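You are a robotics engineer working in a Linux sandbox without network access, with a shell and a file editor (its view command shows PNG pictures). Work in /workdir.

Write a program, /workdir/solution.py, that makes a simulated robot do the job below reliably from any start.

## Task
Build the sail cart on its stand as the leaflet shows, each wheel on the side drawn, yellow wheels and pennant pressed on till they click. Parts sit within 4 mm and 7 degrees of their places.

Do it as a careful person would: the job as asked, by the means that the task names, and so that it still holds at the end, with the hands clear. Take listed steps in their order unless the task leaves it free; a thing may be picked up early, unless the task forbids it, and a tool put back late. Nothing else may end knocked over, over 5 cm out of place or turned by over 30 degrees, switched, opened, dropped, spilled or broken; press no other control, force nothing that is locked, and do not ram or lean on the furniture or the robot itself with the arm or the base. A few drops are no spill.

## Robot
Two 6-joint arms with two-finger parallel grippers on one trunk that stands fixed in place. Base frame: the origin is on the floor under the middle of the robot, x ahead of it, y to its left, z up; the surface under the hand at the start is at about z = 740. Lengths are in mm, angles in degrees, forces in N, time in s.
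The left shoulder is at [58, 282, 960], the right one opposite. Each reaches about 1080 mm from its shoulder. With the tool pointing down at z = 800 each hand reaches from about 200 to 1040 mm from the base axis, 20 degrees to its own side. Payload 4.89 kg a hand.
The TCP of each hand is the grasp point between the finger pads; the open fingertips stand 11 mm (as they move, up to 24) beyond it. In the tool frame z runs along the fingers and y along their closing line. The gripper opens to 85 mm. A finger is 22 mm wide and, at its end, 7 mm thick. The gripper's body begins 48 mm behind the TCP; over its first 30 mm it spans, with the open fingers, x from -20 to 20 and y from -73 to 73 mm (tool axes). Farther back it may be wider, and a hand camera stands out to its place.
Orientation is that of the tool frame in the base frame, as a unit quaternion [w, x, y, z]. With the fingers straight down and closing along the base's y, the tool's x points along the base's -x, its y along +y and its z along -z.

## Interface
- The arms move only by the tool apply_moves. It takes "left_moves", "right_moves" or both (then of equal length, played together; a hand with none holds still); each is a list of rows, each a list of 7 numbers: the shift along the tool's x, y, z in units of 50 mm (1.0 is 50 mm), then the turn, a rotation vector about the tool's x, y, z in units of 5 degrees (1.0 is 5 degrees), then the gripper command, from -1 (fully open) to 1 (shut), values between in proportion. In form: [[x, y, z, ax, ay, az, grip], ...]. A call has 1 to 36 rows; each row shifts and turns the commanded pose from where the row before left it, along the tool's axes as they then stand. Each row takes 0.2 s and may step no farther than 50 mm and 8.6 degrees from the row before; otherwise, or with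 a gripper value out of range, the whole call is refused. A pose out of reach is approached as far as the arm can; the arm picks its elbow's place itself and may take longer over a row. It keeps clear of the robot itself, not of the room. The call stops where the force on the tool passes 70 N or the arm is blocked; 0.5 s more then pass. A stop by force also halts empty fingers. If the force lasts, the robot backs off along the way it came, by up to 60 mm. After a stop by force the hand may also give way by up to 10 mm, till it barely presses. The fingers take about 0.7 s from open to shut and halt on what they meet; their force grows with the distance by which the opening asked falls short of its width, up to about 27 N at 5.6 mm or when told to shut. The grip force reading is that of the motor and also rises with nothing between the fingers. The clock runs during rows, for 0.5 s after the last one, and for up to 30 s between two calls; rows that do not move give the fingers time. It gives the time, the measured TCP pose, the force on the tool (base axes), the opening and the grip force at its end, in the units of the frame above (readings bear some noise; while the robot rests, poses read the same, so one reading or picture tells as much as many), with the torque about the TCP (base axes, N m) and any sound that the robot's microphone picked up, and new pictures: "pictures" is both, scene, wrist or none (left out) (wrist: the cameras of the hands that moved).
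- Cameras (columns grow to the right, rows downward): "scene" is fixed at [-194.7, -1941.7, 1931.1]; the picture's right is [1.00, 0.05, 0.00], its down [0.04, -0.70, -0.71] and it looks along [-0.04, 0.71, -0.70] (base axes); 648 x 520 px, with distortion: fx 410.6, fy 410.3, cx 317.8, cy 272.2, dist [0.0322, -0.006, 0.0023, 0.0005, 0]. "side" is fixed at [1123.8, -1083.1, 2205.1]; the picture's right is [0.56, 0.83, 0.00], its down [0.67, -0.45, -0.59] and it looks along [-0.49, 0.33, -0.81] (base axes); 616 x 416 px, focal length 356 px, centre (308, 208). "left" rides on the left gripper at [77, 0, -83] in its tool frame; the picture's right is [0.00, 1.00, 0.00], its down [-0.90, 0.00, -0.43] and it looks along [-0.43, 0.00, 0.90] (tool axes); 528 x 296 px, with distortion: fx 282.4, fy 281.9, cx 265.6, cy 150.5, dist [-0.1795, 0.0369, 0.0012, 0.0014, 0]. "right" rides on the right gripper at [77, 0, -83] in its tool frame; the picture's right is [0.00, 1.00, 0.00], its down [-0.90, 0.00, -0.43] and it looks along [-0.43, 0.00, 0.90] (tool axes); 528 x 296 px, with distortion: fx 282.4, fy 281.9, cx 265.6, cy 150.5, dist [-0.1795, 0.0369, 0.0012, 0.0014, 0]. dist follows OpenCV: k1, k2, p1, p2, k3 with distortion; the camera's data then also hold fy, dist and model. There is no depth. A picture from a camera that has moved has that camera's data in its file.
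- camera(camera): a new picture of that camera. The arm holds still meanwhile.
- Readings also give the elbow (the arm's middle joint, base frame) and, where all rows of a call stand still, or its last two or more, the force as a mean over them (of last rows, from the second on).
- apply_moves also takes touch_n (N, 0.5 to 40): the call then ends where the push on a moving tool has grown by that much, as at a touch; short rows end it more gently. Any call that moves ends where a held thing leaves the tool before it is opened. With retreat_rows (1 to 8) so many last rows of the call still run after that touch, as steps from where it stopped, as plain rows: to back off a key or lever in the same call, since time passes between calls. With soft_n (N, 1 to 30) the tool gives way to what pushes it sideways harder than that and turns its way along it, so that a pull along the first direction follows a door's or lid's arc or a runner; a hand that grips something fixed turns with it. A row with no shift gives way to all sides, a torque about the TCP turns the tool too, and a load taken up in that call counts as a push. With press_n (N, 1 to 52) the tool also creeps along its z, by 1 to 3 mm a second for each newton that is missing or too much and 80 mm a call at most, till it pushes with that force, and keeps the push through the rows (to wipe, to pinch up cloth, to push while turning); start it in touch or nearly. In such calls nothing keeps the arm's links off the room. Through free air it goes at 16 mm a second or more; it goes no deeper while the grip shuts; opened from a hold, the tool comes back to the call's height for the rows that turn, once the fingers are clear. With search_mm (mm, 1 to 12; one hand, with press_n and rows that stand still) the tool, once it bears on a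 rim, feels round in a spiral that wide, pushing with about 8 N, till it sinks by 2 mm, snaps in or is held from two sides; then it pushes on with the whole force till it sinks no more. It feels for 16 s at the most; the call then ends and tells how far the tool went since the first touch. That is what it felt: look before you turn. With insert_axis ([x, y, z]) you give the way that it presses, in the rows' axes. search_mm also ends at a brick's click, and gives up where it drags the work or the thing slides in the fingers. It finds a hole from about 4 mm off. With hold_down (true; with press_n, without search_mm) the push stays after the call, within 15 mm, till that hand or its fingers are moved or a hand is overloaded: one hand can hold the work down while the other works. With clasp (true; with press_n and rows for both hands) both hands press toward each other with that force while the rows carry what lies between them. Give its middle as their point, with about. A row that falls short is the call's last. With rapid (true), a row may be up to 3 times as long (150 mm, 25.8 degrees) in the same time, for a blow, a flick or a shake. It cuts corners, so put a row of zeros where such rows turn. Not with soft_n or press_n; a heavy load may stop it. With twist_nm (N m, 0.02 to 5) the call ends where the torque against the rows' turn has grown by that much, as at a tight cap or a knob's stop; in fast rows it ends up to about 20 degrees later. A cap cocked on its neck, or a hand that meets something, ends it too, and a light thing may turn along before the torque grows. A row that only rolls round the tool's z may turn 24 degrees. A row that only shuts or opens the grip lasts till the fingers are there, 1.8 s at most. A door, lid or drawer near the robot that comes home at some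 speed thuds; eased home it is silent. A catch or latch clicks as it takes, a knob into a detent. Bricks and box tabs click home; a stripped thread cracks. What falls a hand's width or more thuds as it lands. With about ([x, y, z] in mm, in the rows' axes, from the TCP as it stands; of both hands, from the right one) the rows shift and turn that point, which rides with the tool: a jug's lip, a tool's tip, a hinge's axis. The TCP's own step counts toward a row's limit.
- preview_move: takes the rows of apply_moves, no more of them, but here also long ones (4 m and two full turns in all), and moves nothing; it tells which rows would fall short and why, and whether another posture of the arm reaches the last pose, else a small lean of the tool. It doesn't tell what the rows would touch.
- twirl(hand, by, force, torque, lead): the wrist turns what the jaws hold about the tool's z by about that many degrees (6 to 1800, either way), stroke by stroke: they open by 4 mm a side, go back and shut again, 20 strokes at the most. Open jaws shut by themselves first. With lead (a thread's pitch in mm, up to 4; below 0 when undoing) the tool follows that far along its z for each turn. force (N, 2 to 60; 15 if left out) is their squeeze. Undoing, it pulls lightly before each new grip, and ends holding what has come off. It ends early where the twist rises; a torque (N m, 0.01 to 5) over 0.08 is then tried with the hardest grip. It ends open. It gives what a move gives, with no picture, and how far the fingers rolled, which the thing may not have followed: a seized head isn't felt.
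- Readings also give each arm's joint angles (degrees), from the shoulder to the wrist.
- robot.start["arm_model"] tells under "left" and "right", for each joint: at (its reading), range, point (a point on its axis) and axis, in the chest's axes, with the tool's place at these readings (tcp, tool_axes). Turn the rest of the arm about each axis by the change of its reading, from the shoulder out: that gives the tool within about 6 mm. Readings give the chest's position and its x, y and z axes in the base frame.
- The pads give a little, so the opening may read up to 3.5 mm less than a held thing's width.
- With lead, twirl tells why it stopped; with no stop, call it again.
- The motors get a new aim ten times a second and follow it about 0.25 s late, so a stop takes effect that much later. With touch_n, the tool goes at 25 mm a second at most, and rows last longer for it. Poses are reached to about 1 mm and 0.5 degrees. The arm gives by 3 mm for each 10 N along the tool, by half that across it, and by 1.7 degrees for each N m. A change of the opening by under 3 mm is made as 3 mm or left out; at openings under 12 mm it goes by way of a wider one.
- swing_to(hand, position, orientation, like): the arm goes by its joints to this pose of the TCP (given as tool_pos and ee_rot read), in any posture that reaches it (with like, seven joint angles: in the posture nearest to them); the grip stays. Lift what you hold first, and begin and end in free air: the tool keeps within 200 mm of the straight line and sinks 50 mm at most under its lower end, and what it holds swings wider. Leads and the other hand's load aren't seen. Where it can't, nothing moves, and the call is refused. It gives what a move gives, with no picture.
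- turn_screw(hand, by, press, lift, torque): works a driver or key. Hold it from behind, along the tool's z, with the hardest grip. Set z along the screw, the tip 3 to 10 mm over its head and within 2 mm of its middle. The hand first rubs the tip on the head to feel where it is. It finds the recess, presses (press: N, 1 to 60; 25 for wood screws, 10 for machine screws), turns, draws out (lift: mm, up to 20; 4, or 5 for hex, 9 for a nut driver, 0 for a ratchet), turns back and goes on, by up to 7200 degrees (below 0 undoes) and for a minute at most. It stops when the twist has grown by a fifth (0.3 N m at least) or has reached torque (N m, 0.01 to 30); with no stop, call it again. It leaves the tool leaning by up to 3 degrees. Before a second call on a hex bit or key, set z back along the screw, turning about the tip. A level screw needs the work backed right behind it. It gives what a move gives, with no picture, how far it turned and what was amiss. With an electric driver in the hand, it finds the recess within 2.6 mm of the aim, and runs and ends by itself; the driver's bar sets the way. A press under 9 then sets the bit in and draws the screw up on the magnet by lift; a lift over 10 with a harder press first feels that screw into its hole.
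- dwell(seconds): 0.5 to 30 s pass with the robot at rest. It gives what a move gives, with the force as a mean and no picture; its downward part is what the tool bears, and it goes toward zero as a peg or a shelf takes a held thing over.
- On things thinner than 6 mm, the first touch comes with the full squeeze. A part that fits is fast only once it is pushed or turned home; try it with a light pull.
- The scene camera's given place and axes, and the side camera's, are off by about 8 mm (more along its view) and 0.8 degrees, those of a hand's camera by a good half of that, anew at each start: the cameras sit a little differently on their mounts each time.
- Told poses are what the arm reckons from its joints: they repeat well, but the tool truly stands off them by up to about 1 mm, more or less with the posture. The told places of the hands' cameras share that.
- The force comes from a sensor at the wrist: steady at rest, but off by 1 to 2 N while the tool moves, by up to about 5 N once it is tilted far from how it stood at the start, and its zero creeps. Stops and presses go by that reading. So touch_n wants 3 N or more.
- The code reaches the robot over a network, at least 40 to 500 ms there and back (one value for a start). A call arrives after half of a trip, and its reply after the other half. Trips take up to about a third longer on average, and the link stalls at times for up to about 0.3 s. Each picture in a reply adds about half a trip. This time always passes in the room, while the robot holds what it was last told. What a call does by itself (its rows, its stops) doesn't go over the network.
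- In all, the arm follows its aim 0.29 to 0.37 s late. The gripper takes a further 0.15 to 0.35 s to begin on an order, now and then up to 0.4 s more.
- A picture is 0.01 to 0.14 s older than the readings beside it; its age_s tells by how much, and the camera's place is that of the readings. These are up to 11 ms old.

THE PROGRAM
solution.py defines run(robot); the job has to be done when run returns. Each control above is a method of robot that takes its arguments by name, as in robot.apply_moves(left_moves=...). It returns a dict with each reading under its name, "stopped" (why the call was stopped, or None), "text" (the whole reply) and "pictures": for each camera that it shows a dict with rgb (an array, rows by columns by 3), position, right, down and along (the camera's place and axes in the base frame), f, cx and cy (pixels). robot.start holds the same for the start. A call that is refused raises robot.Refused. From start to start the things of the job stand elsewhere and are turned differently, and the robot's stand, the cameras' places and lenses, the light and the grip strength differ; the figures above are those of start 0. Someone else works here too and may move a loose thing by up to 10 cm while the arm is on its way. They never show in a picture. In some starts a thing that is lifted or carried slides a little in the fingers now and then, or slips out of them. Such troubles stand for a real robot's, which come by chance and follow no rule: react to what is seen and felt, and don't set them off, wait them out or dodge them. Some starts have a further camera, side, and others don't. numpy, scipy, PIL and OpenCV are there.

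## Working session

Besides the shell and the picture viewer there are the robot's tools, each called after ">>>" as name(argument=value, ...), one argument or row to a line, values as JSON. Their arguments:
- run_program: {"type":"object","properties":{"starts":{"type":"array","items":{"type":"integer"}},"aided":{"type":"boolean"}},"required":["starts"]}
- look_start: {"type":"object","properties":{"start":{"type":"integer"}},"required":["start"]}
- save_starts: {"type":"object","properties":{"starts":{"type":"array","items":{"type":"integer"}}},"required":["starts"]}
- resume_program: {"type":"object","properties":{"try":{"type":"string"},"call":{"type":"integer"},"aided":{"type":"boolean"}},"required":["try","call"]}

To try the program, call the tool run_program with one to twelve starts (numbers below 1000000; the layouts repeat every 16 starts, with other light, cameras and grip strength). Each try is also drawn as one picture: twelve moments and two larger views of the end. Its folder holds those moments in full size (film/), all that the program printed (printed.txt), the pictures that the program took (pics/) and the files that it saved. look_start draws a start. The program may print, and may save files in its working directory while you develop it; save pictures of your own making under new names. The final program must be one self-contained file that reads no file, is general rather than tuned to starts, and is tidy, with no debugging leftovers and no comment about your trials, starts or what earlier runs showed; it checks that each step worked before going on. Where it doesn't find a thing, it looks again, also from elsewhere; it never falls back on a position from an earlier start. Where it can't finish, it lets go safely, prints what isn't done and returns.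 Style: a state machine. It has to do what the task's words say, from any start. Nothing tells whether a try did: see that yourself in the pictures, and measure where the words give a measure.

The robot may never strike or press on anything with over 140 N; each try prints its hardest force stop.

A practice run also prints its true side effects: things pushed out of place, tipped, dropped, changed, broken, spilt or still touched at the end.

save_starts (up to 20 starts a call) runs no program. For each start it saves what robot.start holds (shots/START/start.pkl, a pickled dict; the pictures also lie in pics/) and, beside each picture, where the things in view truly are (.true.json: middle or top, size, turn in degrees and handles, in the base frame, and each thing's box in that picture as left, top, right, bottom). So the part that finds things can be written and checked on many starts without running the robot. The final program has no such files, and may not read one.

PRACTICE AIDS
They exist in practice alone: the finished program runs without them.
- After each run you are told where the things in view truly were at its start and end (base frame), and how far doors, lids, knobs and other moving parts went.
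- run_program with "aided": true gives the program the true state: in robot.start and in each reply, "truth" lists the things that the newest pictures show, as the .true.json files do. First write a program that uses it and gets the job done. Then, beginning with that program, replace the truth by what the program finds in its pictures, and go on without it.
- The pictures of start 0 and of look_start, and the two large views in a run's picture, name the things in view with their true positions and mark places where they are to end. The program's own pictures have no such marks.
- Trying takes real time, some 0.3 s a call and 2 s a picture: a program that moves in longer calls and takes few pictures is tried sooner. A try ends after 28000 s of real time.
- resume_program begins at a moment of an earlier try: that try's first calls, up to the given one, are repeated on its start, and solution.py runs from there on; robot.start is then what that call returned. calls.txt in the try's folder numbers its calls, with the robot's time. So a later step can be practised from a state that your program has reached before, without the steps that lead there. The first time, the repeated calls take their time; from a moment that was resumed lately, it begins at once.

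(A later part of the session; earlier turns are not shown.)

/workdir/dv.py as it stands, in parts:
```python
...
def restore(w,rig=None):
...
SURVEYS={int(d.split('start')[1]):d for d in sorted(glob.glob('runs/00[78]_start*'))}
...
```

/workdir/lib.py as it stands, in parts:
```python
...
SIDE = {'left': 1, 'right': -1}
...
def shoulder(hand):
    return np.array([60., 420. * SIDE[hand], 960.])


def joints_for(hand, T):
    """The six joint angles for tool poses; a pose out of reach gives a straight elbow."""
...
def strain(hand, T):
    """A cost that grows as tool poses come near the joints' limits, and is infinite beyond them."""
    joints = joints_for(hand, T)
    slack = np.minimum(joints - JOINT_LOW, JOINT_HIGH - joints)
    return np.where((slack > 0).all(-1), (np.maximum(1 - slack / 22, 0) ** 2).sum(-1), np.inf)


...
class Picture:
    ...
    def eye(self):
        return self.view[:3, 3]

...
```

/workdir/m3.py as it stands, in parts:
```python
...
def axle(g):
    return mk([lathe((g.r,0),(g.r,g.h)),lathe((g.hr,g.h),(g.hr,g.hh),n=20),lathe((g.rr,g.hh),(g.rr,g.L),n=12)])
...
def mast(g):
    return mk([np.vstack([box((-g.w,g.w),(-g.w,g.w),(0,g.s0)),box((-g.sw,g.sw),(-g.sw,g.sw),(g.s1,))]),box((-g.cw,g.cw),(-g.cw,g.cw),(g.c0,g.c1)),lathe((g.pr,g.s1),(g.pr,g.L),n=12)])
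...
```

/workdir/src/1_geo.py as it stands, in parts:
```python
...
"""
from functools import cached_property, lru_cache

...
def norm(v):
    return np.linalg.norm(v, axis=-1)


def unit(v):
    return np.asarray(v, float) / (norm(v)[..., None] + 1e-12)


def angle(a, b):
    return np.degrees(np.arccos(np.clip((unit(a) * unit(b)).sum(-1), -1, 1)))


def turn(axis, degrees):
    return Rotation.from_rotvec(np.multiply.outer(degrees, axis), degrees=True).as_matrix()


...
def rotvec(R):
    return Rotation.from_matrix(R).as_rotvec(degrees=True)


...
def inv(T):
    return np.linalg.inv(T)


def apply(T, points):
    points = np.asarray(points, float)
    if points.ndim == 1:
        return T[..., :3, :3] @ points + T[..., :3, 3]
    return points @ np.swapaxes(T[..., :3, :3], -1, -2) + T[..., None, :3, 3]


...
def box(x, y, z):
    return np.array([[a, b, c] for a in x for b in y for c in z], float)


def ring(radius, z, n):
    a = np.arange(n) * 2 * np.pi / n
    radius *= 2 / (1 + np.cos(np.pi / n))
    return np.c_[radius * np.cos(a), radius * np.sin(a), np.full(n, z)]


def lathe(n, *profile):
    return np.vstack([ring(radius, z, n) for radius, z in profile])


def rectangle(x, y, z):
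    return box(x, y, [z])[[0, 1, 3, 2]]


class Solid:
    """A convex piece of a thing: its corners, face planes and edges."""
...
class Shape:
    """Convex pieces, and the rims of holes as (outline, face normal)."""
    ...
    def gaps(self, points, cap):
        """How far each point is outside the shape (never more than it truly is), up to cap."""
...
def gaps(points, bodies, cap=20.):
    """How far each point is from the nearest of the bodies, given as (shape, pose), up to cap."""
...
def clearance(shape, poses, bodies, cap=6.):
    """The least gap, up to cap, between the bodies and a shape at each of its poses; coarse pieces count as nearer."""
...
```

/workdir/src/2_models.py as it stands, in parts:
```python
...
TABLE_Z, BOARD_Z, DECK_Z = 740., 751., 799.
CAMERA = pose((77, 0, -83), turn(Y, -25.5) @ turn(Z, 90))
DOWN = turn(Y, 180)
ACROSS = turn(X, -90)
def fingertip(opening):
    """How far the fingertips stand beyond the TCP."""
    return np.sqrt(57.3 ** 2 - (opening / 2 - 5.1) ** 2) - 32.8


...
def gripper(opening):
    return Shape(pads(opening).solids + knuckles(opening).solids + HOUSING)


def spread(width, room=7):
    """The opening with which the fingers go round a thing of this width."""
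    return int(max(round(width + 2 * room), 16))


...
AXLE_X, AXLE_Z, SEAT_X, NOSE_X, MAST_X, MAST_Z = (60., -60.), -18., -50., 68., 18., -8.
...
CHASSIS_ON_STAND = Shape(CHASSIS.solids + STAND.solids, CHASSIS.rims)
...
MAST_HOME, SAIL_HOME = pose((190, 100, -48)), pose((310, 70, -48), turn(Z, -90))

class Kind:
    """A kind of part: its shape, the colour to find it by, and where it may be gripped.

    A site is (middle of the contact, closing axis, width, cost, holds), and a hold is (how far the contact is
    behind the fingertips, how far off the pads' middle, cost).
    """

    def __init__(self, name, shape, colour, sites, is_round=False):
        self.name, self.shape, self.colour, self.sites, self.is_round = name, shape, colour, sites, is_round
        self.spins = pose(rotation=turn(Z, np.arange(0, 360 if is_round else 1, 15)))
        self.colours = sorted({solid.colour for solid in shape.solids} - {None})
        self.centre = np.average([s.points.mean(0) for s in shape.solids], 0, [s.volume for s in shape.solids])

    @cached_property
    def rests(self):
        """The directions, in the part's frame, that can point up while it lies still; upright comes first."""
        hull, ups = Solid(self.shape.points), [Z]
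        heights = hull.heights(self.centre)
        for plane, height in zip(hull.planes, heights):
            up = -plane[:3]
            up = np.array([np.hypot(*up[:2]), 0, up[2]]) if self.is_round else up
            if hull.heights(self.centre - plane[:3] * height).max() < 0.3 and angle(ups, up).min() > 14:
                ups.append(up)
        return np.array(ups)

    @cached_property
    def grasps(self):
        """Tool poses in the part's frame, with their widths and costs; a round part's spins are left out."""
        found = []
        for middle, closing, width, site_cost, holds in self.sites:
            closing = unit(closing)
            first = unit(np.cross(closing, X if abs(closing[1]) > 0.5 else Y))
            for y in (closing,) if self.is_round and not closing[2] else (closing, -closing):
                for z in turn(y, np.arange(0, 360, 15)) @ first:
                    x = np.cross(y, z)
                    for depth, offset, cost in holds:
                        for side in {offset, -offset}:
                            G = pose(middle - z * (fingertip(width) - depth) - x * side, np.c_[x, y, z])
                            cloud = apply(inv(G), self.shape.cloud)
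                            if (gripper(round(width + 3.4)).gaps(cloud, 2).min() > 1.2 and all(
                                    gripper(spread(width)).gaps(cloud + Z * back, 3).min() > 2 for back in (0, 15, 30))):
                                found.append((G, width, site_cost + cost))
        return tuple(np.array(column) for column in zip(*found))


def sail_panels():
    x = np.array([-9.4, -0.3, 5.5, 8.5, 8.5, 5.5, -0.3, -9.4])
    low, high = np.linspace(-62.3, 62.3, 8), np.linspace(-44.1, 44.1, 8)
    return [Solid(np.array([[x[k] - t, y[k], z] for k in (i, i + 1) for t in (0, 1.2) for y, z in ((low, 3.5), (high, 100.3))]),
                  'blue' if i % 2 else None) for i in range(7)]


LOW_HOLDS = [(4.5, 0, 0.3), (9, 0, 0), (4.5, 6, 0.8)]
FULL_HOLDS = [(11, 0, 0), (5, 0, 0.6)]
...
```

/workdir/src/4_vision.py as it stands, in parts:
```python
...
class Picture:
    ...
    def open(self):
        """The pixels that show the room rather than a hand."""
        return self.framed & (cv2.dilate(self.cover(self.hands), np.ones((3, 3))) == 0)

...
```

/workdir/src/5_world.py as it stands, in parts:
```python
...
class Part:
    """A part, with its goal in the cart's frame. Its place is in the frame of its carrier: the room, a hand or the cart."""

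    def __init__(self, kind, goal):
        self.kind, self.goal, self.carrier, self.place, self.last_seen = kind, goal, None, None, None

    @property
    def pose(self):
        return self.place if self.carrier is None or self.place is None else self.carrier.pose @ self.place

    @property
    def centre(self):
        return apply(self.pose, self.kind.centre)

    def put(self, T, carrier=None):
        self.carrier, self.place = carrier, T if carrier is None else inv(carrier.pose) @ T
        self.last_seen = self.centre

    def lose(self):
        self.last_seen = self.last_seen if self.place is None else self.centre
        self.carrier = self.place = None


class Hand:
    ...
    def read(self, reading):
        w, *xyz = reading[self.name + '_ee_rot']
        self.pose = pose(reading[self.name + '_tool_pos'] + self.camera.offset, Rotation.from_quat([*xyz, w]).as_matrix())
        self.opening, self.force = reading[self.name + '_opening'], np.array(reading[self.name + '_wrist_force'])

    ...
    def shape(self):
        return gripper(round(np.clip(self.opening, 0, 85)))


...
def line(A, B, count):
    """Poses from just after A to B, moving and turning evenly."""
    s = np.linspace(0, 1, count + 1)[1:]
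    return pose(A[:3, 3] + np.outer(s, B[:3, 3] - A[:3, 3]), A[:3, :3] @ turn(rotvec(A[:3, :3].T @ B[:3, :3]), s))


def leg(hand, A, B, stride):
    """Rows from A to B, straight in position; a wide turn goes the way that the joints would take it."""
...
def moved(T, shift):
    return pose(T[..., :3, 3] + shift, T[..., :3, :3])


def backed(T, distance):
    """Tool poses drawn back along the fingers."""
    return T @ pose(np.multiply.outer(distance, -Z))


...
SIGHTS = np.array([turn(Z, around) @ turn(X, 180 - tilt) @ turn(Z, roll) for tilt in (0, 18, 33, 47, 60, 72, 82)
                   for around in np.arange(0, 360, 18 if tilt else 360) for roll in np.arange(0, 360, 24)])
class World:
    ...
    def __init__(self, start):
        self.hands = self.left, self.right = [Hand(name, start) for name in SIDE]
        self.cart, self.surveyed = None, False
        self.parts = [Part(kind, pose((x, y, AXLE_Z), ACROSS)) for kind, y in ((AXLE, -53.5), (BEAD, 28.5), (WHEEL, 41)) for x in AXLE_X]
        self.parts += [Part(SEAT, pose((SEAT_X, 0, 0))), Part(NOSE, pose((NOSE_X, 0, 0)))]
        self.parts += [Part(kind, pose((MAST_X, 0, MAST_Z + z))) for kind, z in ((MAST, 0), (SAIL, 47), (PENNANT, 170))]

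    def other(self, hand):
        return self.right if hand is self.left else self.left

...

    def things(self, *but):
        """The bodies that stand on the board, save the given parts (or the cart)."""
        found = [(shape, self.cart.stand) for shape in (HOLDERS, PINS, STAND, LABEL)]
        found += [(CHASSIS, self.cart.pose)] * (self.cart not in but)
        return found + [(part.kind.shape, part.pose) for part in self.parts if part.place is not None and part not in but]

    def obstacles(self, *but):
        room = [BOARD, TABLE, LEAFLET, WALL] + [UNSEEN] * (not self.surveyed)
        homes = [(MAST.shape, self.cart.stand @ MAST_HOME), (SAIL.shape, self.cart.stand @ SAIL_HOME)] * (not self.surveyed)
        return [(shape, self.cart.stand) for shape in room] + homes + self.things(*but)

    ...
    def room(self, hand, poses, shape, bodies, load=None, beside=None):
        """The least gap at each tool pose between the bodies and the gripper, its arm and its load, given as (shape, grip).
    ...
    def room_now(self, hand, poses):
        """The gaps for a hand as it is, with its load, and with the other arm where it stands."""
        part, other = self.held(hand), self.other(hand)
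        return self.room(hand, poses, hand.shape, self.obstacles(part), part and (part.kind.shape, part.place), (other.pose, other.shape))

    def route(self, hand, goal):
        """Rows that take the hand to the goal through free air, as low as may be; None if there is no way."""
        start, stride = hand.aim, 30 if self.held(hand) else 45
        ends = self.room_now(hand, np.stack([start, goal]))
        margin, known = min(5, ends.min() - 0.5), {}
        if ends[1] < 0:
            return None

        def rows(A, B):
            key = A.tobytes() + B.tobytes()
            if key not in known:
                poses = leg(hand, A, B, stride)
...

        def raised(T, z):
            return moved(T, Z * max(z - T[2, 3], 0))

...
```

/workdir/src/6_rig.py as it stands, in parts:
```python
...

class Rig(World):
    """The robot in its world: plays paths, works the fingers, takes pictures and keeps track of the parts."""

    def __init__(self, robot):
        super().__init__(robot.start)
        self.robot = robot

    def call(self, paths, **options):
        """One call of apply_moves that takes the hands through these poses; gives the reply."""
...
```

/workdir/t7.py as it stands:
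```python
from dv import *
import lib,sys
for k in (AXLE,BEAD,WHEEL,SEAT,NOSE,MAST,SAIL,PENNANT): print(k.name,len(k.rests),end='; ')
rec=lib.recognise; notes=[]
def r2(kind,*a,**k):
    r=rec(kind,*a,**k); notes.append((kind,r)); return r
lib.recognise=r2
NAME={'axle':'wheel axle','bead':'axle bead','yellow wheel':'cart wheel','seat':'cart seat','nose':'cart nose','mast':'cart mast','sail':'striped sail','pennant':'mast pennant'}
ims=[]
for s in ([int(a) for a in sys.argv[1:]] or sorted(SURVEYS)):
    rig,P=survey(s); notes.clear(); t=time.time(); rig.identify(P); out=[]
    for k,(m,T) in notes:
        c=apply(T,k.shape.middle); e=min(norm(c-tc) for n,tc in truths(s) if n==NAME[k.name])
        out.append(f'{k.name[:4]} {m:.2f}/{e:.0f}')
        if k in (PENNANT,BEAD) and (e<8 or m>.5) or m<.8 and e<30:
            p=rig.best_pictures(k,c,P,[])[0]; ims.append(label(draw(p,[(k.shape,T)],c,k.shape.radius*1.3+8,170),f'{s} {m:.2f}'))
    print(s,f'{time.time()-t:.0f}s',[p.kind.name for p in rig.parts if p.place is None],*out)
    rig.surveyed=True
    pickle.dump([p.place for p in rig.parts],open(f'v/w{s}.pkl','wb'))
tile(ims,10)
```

```bash
cd /workdir; python3 - <<'E'
s=open('src/2_models.py').read()
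a=s.index('class Kind:'); b=s.index('def sail_panels')
s=s[:a]+'''class Kind:
    """A kind of part: its shape, the colour to find it by, how it goes in, and where it may be gripped.

    It goes in by travel along its own z, and mouth is the point that meets its partner first. A site is (middle of
    the contact, closing axis, width, cost to carry by, cost to fit by, holds), and a hold is (how far the contact
    is behind the fingertips, how far off the pads' middle, cost).
    """

    def __init__(self, name, shape, colour, travel=0., mouth=0., sites=(), turns=1):
        self.name, self.shape, self.colour, self.sites, self.is_round = name, shape, colour, sites, turns > 4
        self.travel, self.mouth = travel, mouth * Z
        self.spins = pose(rotation=turn(Z, np.arange(turns) * 360 / turns))
        self.colours = sorted({solid.colour for solid in shape.solids} - {None})
        self.centre = np.average([s.points.mean(0) for s in shape.solids], 0, [s.volume for s in shape.solids])

    @cached_property
    def rests(self):
        """The directions, in the part's frame, that can point up while it lies still; upright comes first."""
        hull, ups = Solid(self.shape.points), [Z]
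        heights = hull.heights(self.centre)
        for plane, height in sorted(zip(hull.planes, heights), key=lambda face: -face[1]):
            up = -plane[:3]
            up = np.array([np.hypot(*up[:2]), 0, up[2]]) if self.is_round else up
            if hull.heights(self.centre - plane[:3] * height).max() < 0.3 and angle(ups, up).min() > 14:
                ups.append(up)
        return np.array(ups)

    @cached_property
    def grasps(self):
        """The ways to grip the part, leaving out those that differ only by one of its spins."""
        found = []
        for site, (middle, closing, width, carry_cost, fit_cost, holds) in enumerate(self.sites):
            closing = unit(closing)
            first = unit(np.cross(closing, X if abs(closing[1]) > 0.5 else Y))
            for y in (closing,) if len(self.spins) > 1 and not closing[2] else (closing, -closing):
                for z in turn(y, np.arange(0, 360, 15)) @ first:
                    x = np.cross(y, z)
                    for depth, offset, cost in holds:
                        for side in {offset, -offset}:
                            G = pose(middle - z * (fingertip(width) - depth) - x * side, np.c_[x, y, z])
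                            cloud = apply(inv(G), self.shape.cloud)
                            if (gripper(round(width + 3.4)).gaps(cloud, 2).min() > 1.2 and all(
                                    gripper(spread(width)).gaps(cloud + Z * back, 3).min() > 2 for back in (0, 15, 30))):
                                found.append(Grasp(G, round(width), carry_cost + cost, fit_cost, (site, depth, offset)))
        return found


'''+s[b:]
s=s.replace('''class Kind:''','''Grasp = namedtuple('Grasp', 'tool width cost fit_cost family')


class Kind:''')
a=s.index('LOW_HOLDS =')
s=s[:a]+'''NEVER = np.inf
RIM_HOLDS, END_HOLDS, DEEP_HOLD = [(4.5, 0, 0.4), (9, 0, 0), (4.5, 6, 0.8)], [(2.5, 0, 0), (7, 8.5, 0)], [(12, 0, 0)]
CART = Kind('chassis', CHASSIS_ON_STAND, 'wood')
AXLE = Kind('axle', Shape([Solid(lathe(36, (25.8, 0.2), (25.8, 12.4)), 'red'), Solid(lathe(20, (6.8, 12.4), (6.8, 25)), 'red'),
                           Solid(lathe(12, (2.5, 25), (2.5, 104)), 'wood')]), 'red', 78.5, 104,
            [((0, 0, 6.3), Y, 52, 0, 0, RIM_HOLDS), *[((0, 0, z), Y, 5, cost, NEVER, DEEP_HOLD) for z, cost in ((48, 0), (68, 0), (88, 0.5))]], 24)
BEAD = Kind('bead', Shape([Solid(lathe(20, (6.9, 0.1), (6.9, 11.9)), 'white')], [(ring(3, 0.1, 12), -Z), (ring(3, 11.9, 12), Z)]),
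            'white', -22, 0,
            [((0, 0, 6), Y, 14, 0, 0, [(4.5, 0, 0.2), (8, 0, 0), (4.5, 6, 0.6)]), *[((0, 0, z), Y, 14, 0.5, 0, END_HOLDS) for z in (2.5, 9.5)]], 24)
WHEEL = Kind('yellow wheel', Shape([Solid(lathe(36, (25.9, 0.3), (25.9, 12.7)), 'yellow')], [(ring(2.85, 0.3, 12), -Z)]), 'yellow', -9.5, 0,
             [((0, 0, 6.5), Y, 52, 0, 0, RIM_HOLDS), ((17, 0, 6.5), Z, 13, 0.1, NEVER, [(7, 0, 0)])], 24)
SEAT = Kind('seat', Shape([Solid(box((-18, 18), (-17, 17), (0, 11.7)), 'green'), Solid(box((-10, 10), (-5, 5), (-8.7, 0)), 'green'),
                           Solid(np.vstack([box((-17.7, -10.9), (-17, 17), [11.7]), box((-24, -17.4), (-17, 17), [38])]), 'green')]),
            'green', -9, -9,
            [((-3, 0, 7), Y, 34, 0, 0, [(4.5, 0, 0), (9, 0, 0)]), ((-18.3, 0, 28), (0.97, 0, 0.24), 6.5, 0.6, 0.3, [(8, 0, 0)]),
             ((-17.5, 0, 26), Y, 34, 1.2, 0.3, [(6, 0, 0)]), ((8, 0, 1.5), Z, 20.5, 1.5, NEVER, [(6, 0, 0)])])
NOSE = Kind('nose', Shape([Solid(np.vstack([box((-16, 7.8), (-19, 19), (0, 18)), box([34.2], (-5, 5), (0, 4.7))]), 'purple'),
                           Solid(box((-4.9, 4.9), (-10, 10), (-9, 0)), 'purple')]), 'purple', -9, -9,
            [((-3, 0, 9), Y, 38, 0, 0, [(6, 0, 0), (11, 0, 0.1)]), ((0, 0, 4.5), Z, 27, 1, NEVER, [(8, 0, 0)]),
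             ((9.1, 0, 2.5), X, 50, 3, NEVER, [(5, 0, 0)]), ((0, 0, -5), Y, 20, 1.5, NEVER, [(3, 0, 0), (8, 8, 0)])])
MAST = Kind('mast', Shape([Solid(np.vstack([box((-4, 4), (-4, 4), (0, 166.5)), box((-3, 3), (-3, 3), [169.8])]), 'timber'),
                           Solid(box((-8, 8), (-8, 8), (36, 47)), 'timber'), Solid(lathe(12, (1.95, 169.8), (1.95, 178)), 'timber')]),
            'timber', MAST_Z - 12, 0,
            [((0, 0, z), Y, 8, cost, 0, DEEP_HOLD) for z, cost in ((16, 1), (70, 0), (105, 0), (150, 0.2))], 4)
SAIL = Kind('sail', Shape([Solid(box((-7.5, 7.5), (-7.5, 7.5), (0, 120)), 'wood'), *sail_panels()],
                          [(rectangle((-4.4, 4.4), (-4.4, 4.4), 120), Z), (rectangle((-4.4, 4.4), (-4.4, 4.4), 0), -Z)]), 'blue', -131, 0,
            [((0, 0, 112), Y, 15, 0, 0, [(9, 0, 0), (6, 4, 0.3), (12, 4, 0.1)]), ((0, 0, 112), X, 15, 0.3, 0, [(9, 0, 0), (6, 4, 0.3)]),
             *[((-3, 0, z), Y, 15, 1, 0, [(5, 0, 0)]) for z in (30, 70)]])
PENNANT = Kind('pennant', Shape([Solid(lathe(20, (6.9, 0), (6.9, 17), (3.8, 20)), 'orange'),
                                 Solid(np.array([[x, y, z] for y in (-1, 1) for x, z in ((6, 3.5), (6, 18), (32.5, 11))], float), 'orange')],
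                                [(ring(2.3, 0, 12), -Z)]), 'orange', -8, 0,
               [((0, 0, 10), Z, 20, 0.5, NEVER, [(5.5, 0, 0), (5.5, 4.5, 0.1), (9, 4.5, 0.1)]),
                ((0, 0, 10), Y, 14, 0, 0, [(6, 0, 0), (6, 4.5, 0.2)]), ((15, 0, 11), Y, 2, 0.4, 0, [(5, 0, 0), (9, 6, 0), (5, 5, 0.1)])])
BEAD.spins = np.vstack([BEAD.spins, BEAD.spins @ pose((0, 0, 12), DOWN)])
'''
open('src/2_models.py','w').write(s)
s=open('src/1_geo.py').read()
s=s.replace("from functools import","from collections import namedtuple\nfrom functools import")
open('src/1_geo.py','w').write(s)

s=open('src/5_world.py').read()
s=s.replace('''    """A part, with its goal in the cart's frame. Its place is in the frame of its carrier: the room, a hand or the cart."""

    def __init__(self, kind, goal):
        self.kind, self.goal, self.carrier, self.place, self.last_seen = kind, goal, None, None, None
''','''    """A part, with its goal in the cart's frame and the part that it goes on, if any.

    Its place is in the frame of its carrier: the room, a hand or the cart.
    """

    def __init__(self, kind, goal, base=None):
        self.kind, self.goal, self.base = kind, goal, base
        self.carrier = self.place = self.last_seen = self.grasp = None
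''')
a=s.index("        self.parts = [Part(kind"); b=s.index("    def other(")
s=s[:a]+'''        axles, mast = [Part(AXLE, pose((x, -53.5, AXLE_Z), ACROSS)) for x in AXLE_X], Part(MAST, pose((MAST_X, 0, MAST_Z)))
        self.parts = axles + [Part(kind, axle.goal @ pose(z * Z), axle) for kind, z in ((BEAD, 82), (WHEEL, 94.5)) for axle in axles]
        self.parts += [Part(SEAT, pose((SEAT_X, 0, 0))), Part(NOSE, pose((NOSE_X, 0, 0))), mast]
        self.parts += [Part(kind, mast.goal @ pose(z * Z), mast) for kind, z in ((SAIL, 47), (PENNANT, 170))]

'''+s[b:]
s=s.replace('''    def things(self''','''    def loose(self):
        return [part for part in self.parts if part.carrier is None and part.place is not None]

    def things(self''')
a=s.index("        ends = self.room_now("); b=s.index("        def raised(")
s=s[:a]+'''        ends, known = self.room_now(hand, np.stack([start, goal])), {}
        if ends[1] < 0:
            return None

        def free(poses):
            """Near its ends a path may be as tight as they are."""
            away = np.stack([norm(poses[:, :3, 3] - T[:3, 3]) + norm(rotvec(T[:3, :3].T @ poses[:, :3, :3])) for T in (start, goal)], 1)
            return (self.room_now(hand, poses) > np.minimum((ends + 0.06 * away).min(1) - 0.7, 5)).all()

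        def rows(A, B):
            key = A.tobytes() + B.tobytes()
            if key not in known:
                poses = leg(hand, A, B, stride)
                fine = np.vstack([line(a, b, 4) for a, b in zip([A, *poses], poses)])
                smooth = np.abs(np.diff(joints_for(hand.name, fine), axis=0)).max() < 10
                known[key] = [*poses, B] if smooth and free(poses) and free(fine) else None
            return known[key]

'''+s[b:]
open('src/5_world.py','w').write(s)
E
git init -q 2>/dev/null; mv src/6_rig.py src/7_rig.py
cat > src/6_grasp.py <<'E'


# ---------------------------------------------------------------- choosing grasps, hand-overs and places to put things

STANDOFF, HOVER, HAND_OVER_COST = 38., 7., 3.
Choice = namedtuple('Choice', 'cost hand grasp tool')


def lean(tools):
    return angle(tools[..., :3, 2], -Z)


def approach(part):
    """The way that a part goes in, in the cart's frame."""
    return part.goal[:3, 2] * np.sign(part.kind.travel)


def shortlist(choices, count):
    """The cheapest few choices of each family of grasps, for each hand."""
    families = {}
    for choice in sorted(choices, key=lambda choice: choice.cost):
        families.setdefault((choice.hand, choice.grasp.family), []).append(choice)
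    return [choice for family in families.values() for choice in family[:count]]


def gap_between(giver, taker, relative):
    """The least gap between two grippers, shut to these widths, as one comes to the relative poses and the other leaves."""
    gap = clearance(gripper(taker), relative, [(gripper(giver), np.eye(4))], 3)
    for back in 0, 14, STANDOFF:
        for mover, stayer, poses in (taker, giver, relative), (giver, taker, inv(relative)):
            ok = gap > 0.5
            gap[ok] = np.minimum(gap[ok], clearance(gripper(spread(mover, 5)), backed(poses[ok], back), [(gripper(stayer), np.eye(4))], 3))
    return gap


def pairings(kind, givers, takers):
    """Yields (cost, giver, taker, taker's tool in the part's frame) for grasps that can hold the part together, cheapest first."""
    pairs = [(a, b) for a in givers for b in takers if a.hand is not b.hand]
    if not pairs:
        return
    theirs = kind.spins @ np.array([b.grasp.tool for _, b in pairs])[:, None]
    relative = inv(np.array([a.grasp.tool for a, _ in pairs]))[:, None] @ theirs
    spread_angle = angle(relative[..., :3, 2], Z)
    cost = np.array([a.cost + b.cost for a, b in pairs])[:, None] + HAND_OVER_COST + ((spread_angle - 100) / 60) ** 2
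    order = np.argsort(np.where(spread_angle > 58, cost, np.inf), axis=None)[:(spread_angle > 58).sum()]
    widths, waiting = np.array([(a.grasp.width, b.grasp.width) for a, b in pairs]), []
    for start in range(0, len(order), 150):
        i, spin = np.unravel_index(order[start:start + 150], cost.shape)
        waiting.sort(key=lambda found: found[0])
        while waiting and waiting[0][0] <= cost[i[0], spin[0]]:
            yield waiting.pop(0)
        for both in np.unique(widths[i], axis=0):
            same = (widths[i] == both).all(1)
            for n, k, gap in zip(i[same], spin[same], gap_between(*map(int, both), relative[i[same], spin[same]])):
                if gap > 1.2:
                    waiting.append((cost[n, k] + 0.25 * (3 - gap), *pairs[n], theirs[n, k]))
    yield from sorted(waiting, key=lambda found: found[0])


class Planner(World):
    """Finds how a part gets from where it is to its goal."""

    def choices(self, frames, grasps, hands, cost_of, gap_of):
        """For each hand and grasp, the cheapest tool pose over the part's frames that has room."""
        found, widths = [], np.array([grasp.width for grasp in grasps])
        tools = frames @ np.array([grasp.tool for grasp in grasps])[:, None]
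        lowest = apply(tools[..., 2:3, :] * np.ones((4, 1)), gripper(30).points[::2])[..., 0].min(-1)
        for hand in hands:
            cost = np.where(lowest > TABLE_Z - 4, cost_of(tools) + strain(hand.name, tools), np.inf)
            cost += np.array([grasp.cost for grasp in grasps])[:, None]
            best = np.full(len(grasps), np.inf)
            for _ in range(min(len(frames), 7)):
                for width in np.unique(widths):
                    i = np.flatnonzero((widths == width) & (cost.min(1) < best - 0.2))
                    k = cost[i].argmin(1)
                    for n, spin, gap in zip(i, k, gap_of(hand, tools[i, k], int(width)) if len(i) else ()):
                        total = cost[n, spin] + 0.5 * max(3 - gap, 0)
                        if gap > 0.6 and total < best[n]:
                            best[n] = total
                            found.append(Choice(total, hand, grasps[n], tools[n, spin]))
                        cost[n, (spin + np.array([-1, 1])) % len(frames)] += 0.4
                        cost[n, spin] = np.inf
        return list({(choice.hand, id(choice.grasp)): choice for choice in found}.values())

    def sweep(self, hand, stages, bodies):
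        """The least gap over stages of (tool poses, opening, gap to spare)."""
        least = np.full(len(stages[0][0]), 6.)
        for tools, opening, spare in stages:
            ok = least > 0
            if ok.any():
                least[ok] = np.minimum(least[ok], self.room(hand, tools[ok], gripper(opening), bodies) - spare)
        return least

    @staticmethod
    def pick_stages(part, tools, width):
        lift = 35 if part.kind in (MAST, SAIL) else 8
        return [(tools, width, 0), (moved(tools, lift * Z), width, 0)] + [(backed(tools, d), spread(width), d / 12) for d in (0, 14, STANDOFF)]

    def fit_stages(self, part, tools, width):
        way, length = self.cart.pose[:3, :3] @ approach(part), abs(part.kind.travel) + HOVER
        stages = [(moved(tools, -way * d), width, 0) for d in np.linspace(0, length, int(length / 25) + 2)]
        return stages + [(backed(tools, d), spread(width, 4), 0) for d in (0, 14, STANDOFF)]

    def picks(self, part, *ignored):
        bodies = self.obstacles(part, *ignored)
        return self.choices(part.pose @ part.kind.spins[:24], part.kind.grasps, self.hands, lambda tools: (lean(tools) / 50) ** 2,
                            lambda hand, tools, width: self.sweep(hand, self.pick_stages(part, tools, width), bodies))

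    def fits(self, part, grasps, hands, *ignored):
        """Choices for fitting the part by these grasps; those whose own camera sees the joint come cheaper."""
        goal, bodies = self.cart.pose @ part.goal, self.obstacles(part, *ignored)
        grasps = [grasp._replace(cost=grasp.cost + grasp.fit_cost) for grasp in grasps if grasp.fit_cost < NEVER]
        hands = [hand for hand in hands if part.kind is not WHEEL or hand is self.far_hand]

        def cost_of(tools):
            local = apply(inv(tools @ CAMERA), apply(goal, part.kind.mouth + 4 * np.sign(part.kind.travel) * Z))
            framed = (np.abs(local[..., :2]) < local[..., 2:] * (0.9, 0.48)).all(-1)
            return (lean(tools) / 70) ** 2 + 0.8 * ~framed

        return self.choices(goal @ part.kind.spins, grasps, hands, cost_of,
                            lambda hand, tools, width: self.sweep(hand, self.fit_stages(part, tools, width), bodies)) if grasps else []

    @property
    def far_hand(self):
        """The hand that reaches the yellow wheels' side best."""
        return min(self.hands, key=lambda hand: norm(apply(self.cart.stand, (0, 50, 0)) - shoulder(hand.name) - 50 * SIDE[hand.name] * -Y))

    def meeting(self, part, giver, taker, tool):
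        """A pose for the part, low over free board, at which the giver's hand can hand it to the taker's tool; or None."""
        spots = np.array([(x, y, z) for x in (-270, -210, -150, 150, 220) for y in (-70, -10, 50) for z in (45, 70, 100, 140, 190)], float)
        spots = np.vstack([spots, [(x, -110, z) for x in (-70, 0, 70) for z in (70, 100, 140, 190)]])
        turned = SIGHTS[::2] @ giver.grasp.tool[:3, :3].T
        spot_cost = spots[:, 2] / 60 + np.maximum(-spots[:, 1], 0) / 80
        turn_cost = (angle(SIGHTS[::2, :, 2], -Z) / 80) ** 4 + (angle(turned @ tool[:3, 2], -Z) / 80) ** 4
        turned, turn_cost = turned[turn_cost < 3], turn_cost[turn_cost < 3]
        poses = pose(apply(self.cart.stand, spots - 48 * Z)[:, None] - turned @ part.kind.centre, turned).reshape(-1, 4, 4)
        A, B = poses @ giver.grasp.tool, poses @ tool
        cost = (spot_cost[:, None] + turn_cost).ravel() + strain(giver.hand.name, A) + strain(taker.hand.name, B)
        order, bodies = np.argsort(cost)[:min(np.isfinite(cost).sum(), 1500)], self.obstacles(part)
        for start in range(0, len(order), 100):
            i = order[start:start + 100]
            for hand, tools, width in (giver.hand, A, giver.grasp.width), (taker.hand, B, taker.grasp.width):
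                i = i[self.sweep(hand, [(backed(tools[i], d), spread(width), 0) for d in (0, STANDOFF)], bodies) > 5.9]
            for n in i[clearance(part.kind.shape, poses[i], bodies, 20) > 19][:12]:
                beside = A[n], gripper(giver.grasp.width)
                if self.room(taker.hand, backed(B[n], np.array([0, STANDOFF])), gripper(taker.grasp.width), [], None, beside).min() > 0.5:
                    return poses[n]

    def hand_over_plan(self, part, givers, takers, limit=np.inf):
        """The cheapest hand-over under the limit: (cost, giver, taker, taker's tool in the part's frame, part's pose)."""
        for _, found in zip(range(6), pairings(part.kind, givers, takers)):
            if found[0] < limit:
                place = self.meeting(part, *found[1:])
                if place is not None:
                    return *found, place

    def chain(self, part, starts, direct, finishes):
        """The start to take, and the hand-over that follows it (None if it can be fitted as it is); None if there is no way."""
        starts, finishes = shortlist(starts, 4), shortlist(finishes, 3)
        cost, start = min(direct, key=lambda option: option[0], default=(np.inf, None))
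        found = self.hand_over_plan(part, starts, finishes, cost)
        if found or start:
            return (found[1], found[2:]) if found else (start, None)
        relays = []
        for grasp in sorted(part.kind.grasps, key=lambda grasp: grasp.cost + abs(np.sin(2 * np.arccos(grasp.tool[2, 2])))):
            for hand in self.hands:
                relay = Choice(grasp.cost, hand, grasp, None)
                onward = len(relays) < 30 and next(pairings(part.kind, [relay], finishes), None)
                if onward and sum(r.grasp.family == grasp.family for r in relays) < 8:
                    relays.append(relay._replace(cost=onward[0]))
        found = self.hand_over_plan(part, starts, relays)
        return found and (found[1], found[2:])

    def plan_pick(self, part, *ignored):
        """The pick that begins the cheapest way to the part's goal, and the choices for fitting it."""
        starts, finishes = self.picks(part, *ignored), self.fits(part, part.kind.grasps, self.hands, *ignored)
        by_grasp = {(choice.hand, choice.grasp.tool.tobytes()): choice.cost for choice in finishes}
        direct = [(start.cost + by_grasp[key], start) for start in starts for key in [(start.hand, start.grasp.tool.tobytes())] if key in by_grasp]
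        found = starts and finishes and self.chain(part, starts, direct, finishes)
        return (found[0] if found else None), finishes
E
sh build.sh; sed -i 's/class Rig(World)/class Rig(Planner)/' src/7_rig.py; sh build.sh
cat >> dv.py <<'E'
def world(s):
    rig=restore(pickle.load(open(f'{SURVEYS[s]}/world.pkl','rb')))
    for p,T in zip(rig.parts,pickle.load(open(f'v/w{s}.pkl','rb'))):
        p.place=T
        if T is None and p.kind is SAIL: p.place=rig.cart.stand@SAIL_HOME
    rig.surveyed=True
    for h in rig.hands: h.pose=h.aim=h.home
    return rig
def desc(c): return None if c is None else f'{c.hand.name[0]} {c.grasp.family} w{c.grasp.width} z{c.grasp.tool[:3,2].round(1)} c{c.cost:.1f}'+('' if c.tool is None else f' lean{lean(c.tool):.0f}')
E
sed -i 's/p=rig.best_pictures(k,c,P,\[\])\[0\];/p=(rig.best_pictures(k,c,P,[])+P)[0];/' t7.py; python3 t7.py 14 15
cat > t8.py <<'E'
from dv import *
import sys
t=time.time(); print([len(k.grasps) for k in (AXLE,BEAD,WHEEL,SEAT,NOSE,MAST,SAIL,PENNANT)],time.time()-t)
for s in map(int,sys.argv[1:]):
    rig=world(s); print('START',s)
    for p in rig.parts:
        t=time.time(); starts=rig.picks(p); t1=time.time(); fin=rig.fits(p,p.kind.grasps,rig.hands); t2=time.time()
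        by={(c.hand,c.grasp.tool.tobytes()):c.cost for c in fin}
        direct=[(a.cost+by[k],a) for a in starts for k in [(a.hand,a.grasp.tool.tobytes())] if k in by]
        r=starts and fin and rig.chain(p,starts,direct,fin)
        print(f'{p.kind.name} {len(starts)} {len(fin)} {t1-t:.1f} {t2-t1:.1f} {time.time()-t2:.1f}s', r and (desc(r[0]), r[1] and (desc(r[1][0]),apply(inv(rig.cart.stand),apply(r[1][2],p.kind.centre)).round().tolist())))
        p.put(rig.cart.pose@p.goal,rig.cart)
E
python3 t8.py 0 10
```

```text
axle 4; bead 3; yellow wheel 3; seat 10; nose 11; mast 6; sail 4; pennant 27; 14 16s [] axle 0.81/1 axle 0.83/1 yell 0.89/1 yell 0.90/1 seat 0.83/1 nose 0.88/1 penn 0.85/1 bead 0.65/1 bead 0.29/68 bead 0.73/305
15 17s [] axle 0.83/1 axle 0.83/0 yell 0.95/0 yell 0.95/1 seat 0.73/1 nose 0.87/1 penn 0.79/1 bead 0.71/1 bead 0.82/1
[137, 240, 144, 204, 194, 65, 108, 424] 4.481678009033203
START 0
axle 44 87 0.2 0.6 0.2s ('l (1, 12, 0) w5 z[ 0.3  0.  -1. ] c0.1 lean6', ('r (0, 9, 0) w52 z[0.9 0.  0.5] c0.2 lean30', [-150.0, 50.0, 22.0]))
axle 56 93 0.2 0.6 0.2s ('l (2, 12, 0) w5 z[-0.3  0.  -1. ] c0.2 lean15', ('r (0, 9, 0) w52 z[0.9 0.  0.5] c0.2 lean30', [-270.0, 50.0, 22.0]))
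bead 38 48 0.5 1.5 1.7s ('r (2, 7, 8.5) w14 z[-1.   0.  -0.3] c3.0 lean75', None)
bead 37 64 0.5 1.6 1.3s ('l (2, 7, 8.5) w14 z[ 0.9  0.  -0.5] c2.0 lean60', None)
yellow wheel 5 25 0.2 0.2 14.0s ('l (0, 4.5, 0) w52 z[ 0.  0. -1.] c0.9 lean0', ('r (1, 7, 0) w13 z[-0.7 -0.7  0. ] c3.2', [-150.0, 50.0, -3.0]))
yellow wheel 5 37 0.2 0.2 14.7s ('l (0, 4.5, 0) w52 z[ 0.  0. -1.] c1.0 lean1', ('r (1, 7, 0) w13 z[-0.7 -0.7  0. ] c3.2', [-210.0, 50.0, -3.0]))
seat 42 53 0.1 0.1 0.2s ('r (0, 4.5, 0) w34 z[ 0.  0. -1.] c0.1 lean1', None)
nose 12 4 0.1 0.1 0.0s ('r (0, 6, 0) w38 z[ 0.  0. -1.] c0.2 lean5', None)
mast 39 51 0.1 0.0 0.1s ('r (3, 12, 0) w8 z[ 0.  0. -1.] c0.3 lean0', None)
sail 55 87 0.0 0.1 0.0s ('r (0, 9, 0) w15 z[ 0.  0. -1.] c0.1 lean0', None)
pennant 4 86 0.0 0.1 1.7s None
START 10
axle 27 78 0.1 0.5 0.1s ('l (2, 12, 0) w5 z[-0.3  0.  -1. ] c0.2 lean14', ('r (0, 9, 0) w52 z[0.9 0.  0.5] c0.2 lean30', [150.0, 50.0, 22.0]))
axle 31 81 0.1 0.5 0.1s ('l (1, 12, 0) w5 z[-0.3  0.  -1. ] c0.2 lean15', ('r (0, 9, 0) w52 z[0.9 0.  0.5] c0.2 lean30', [150.0, 50.0, 22.0]))
bead 17 40 0.3 1.3 1.0s ('l (2, 2.5, 0) w14 z[ 0.  0. -1.] c0.6 lean1', ('r (1, 7, 8.5) w14 z[-1.  0. -0.] c0.5 lean15', [150.0, 50.0, -3.0]))
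bead 17 22 0.3 1.1 47.7s ('l (2, 2.5, 0) w14 z[ 0.  0. -1.] c0.6 lean0', ('r (2, 7, 8.5) w14 z[-1.  0. -0.] c4.3', [-150.0, -10.0, -3.0]))
yellow wheel 3 25 0.2 0.3 15.8s ('l (0, 4.5, 0) w52 z[ 0.  0. -1.] c1.1 lean0', ('r (1, 7, 0) w13 z[-0.7 -0.7  0. ] c3.2', [220.0, -10.0, -3.0]))
yellow wheel 3 26 0.2 0.3 15.7s ('l (0, 4.5, 0) w52 z[ 0.  0. -1.] c1.1 lean0', ('r (1, 7, 0) w13 z[-0.7 -0.7  0. ] c3.2', [-150.0, -10.0, -3.0]))
seat 78 43 0.1 0.1 0.0s ('l (0, 4.5, 0) w34 z[ 0.  0. -1.] c0.1 lean1', None)
nose 61 4 0.1 0.0 0.0s ('l (0, 6, 0) w38 z[ 0.  0. -1.] c0.7 lean0', None)
mast 41 51 0.1 0.0 0.1s ('r (3, 12, 0) w8 z[ 0.3  0.  -1. ] c0.4 lean15', None)
sail 50 68 0.0 0.1 0.0s ('r (0, 6, 4) w15 z[-0.5  0.  -0.9] c0.7 lean30', None)
pennant 0 70 0.0 0.1 0.0s []
```

```bash
cd /workdir; ls; wc -l src/*; cat build.sh
```

```text
build.sh
crop.py
dev
dv.py
fake.py
lib.py
m1.py
m2.py
m3.py
m4.py
mk.sh
mont.py
pics
runs
shots
solution.py
src
start0
t1.py
t2.py
t3.py
t4.py
t5.py
t6.py
t7.py
t8.py
tr.py
v
x_survey.py
  214 src/1_geo.py
  166 src/2_models.py
   63 src/3_kin.py
  306 src/4_vision.py
  237 src/5_world.py
  180 src/6_grasp.py
  180 src/7_rig.py
   77 src/hooks.py
 1423 total
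#!/bin/sh
# sh build.sh [dev [extra.py]] : concatenates the sources into solution.py and lib.py (for offline tests)
cd /workdir
cat src/[1-9]_*.py > lib.py
if [ "$1" = dev ]; then cat lib.py src/hooks.py $2 > solution.py; elif [ "$1" = final ]; then cp lib.py solution.py; fi
```

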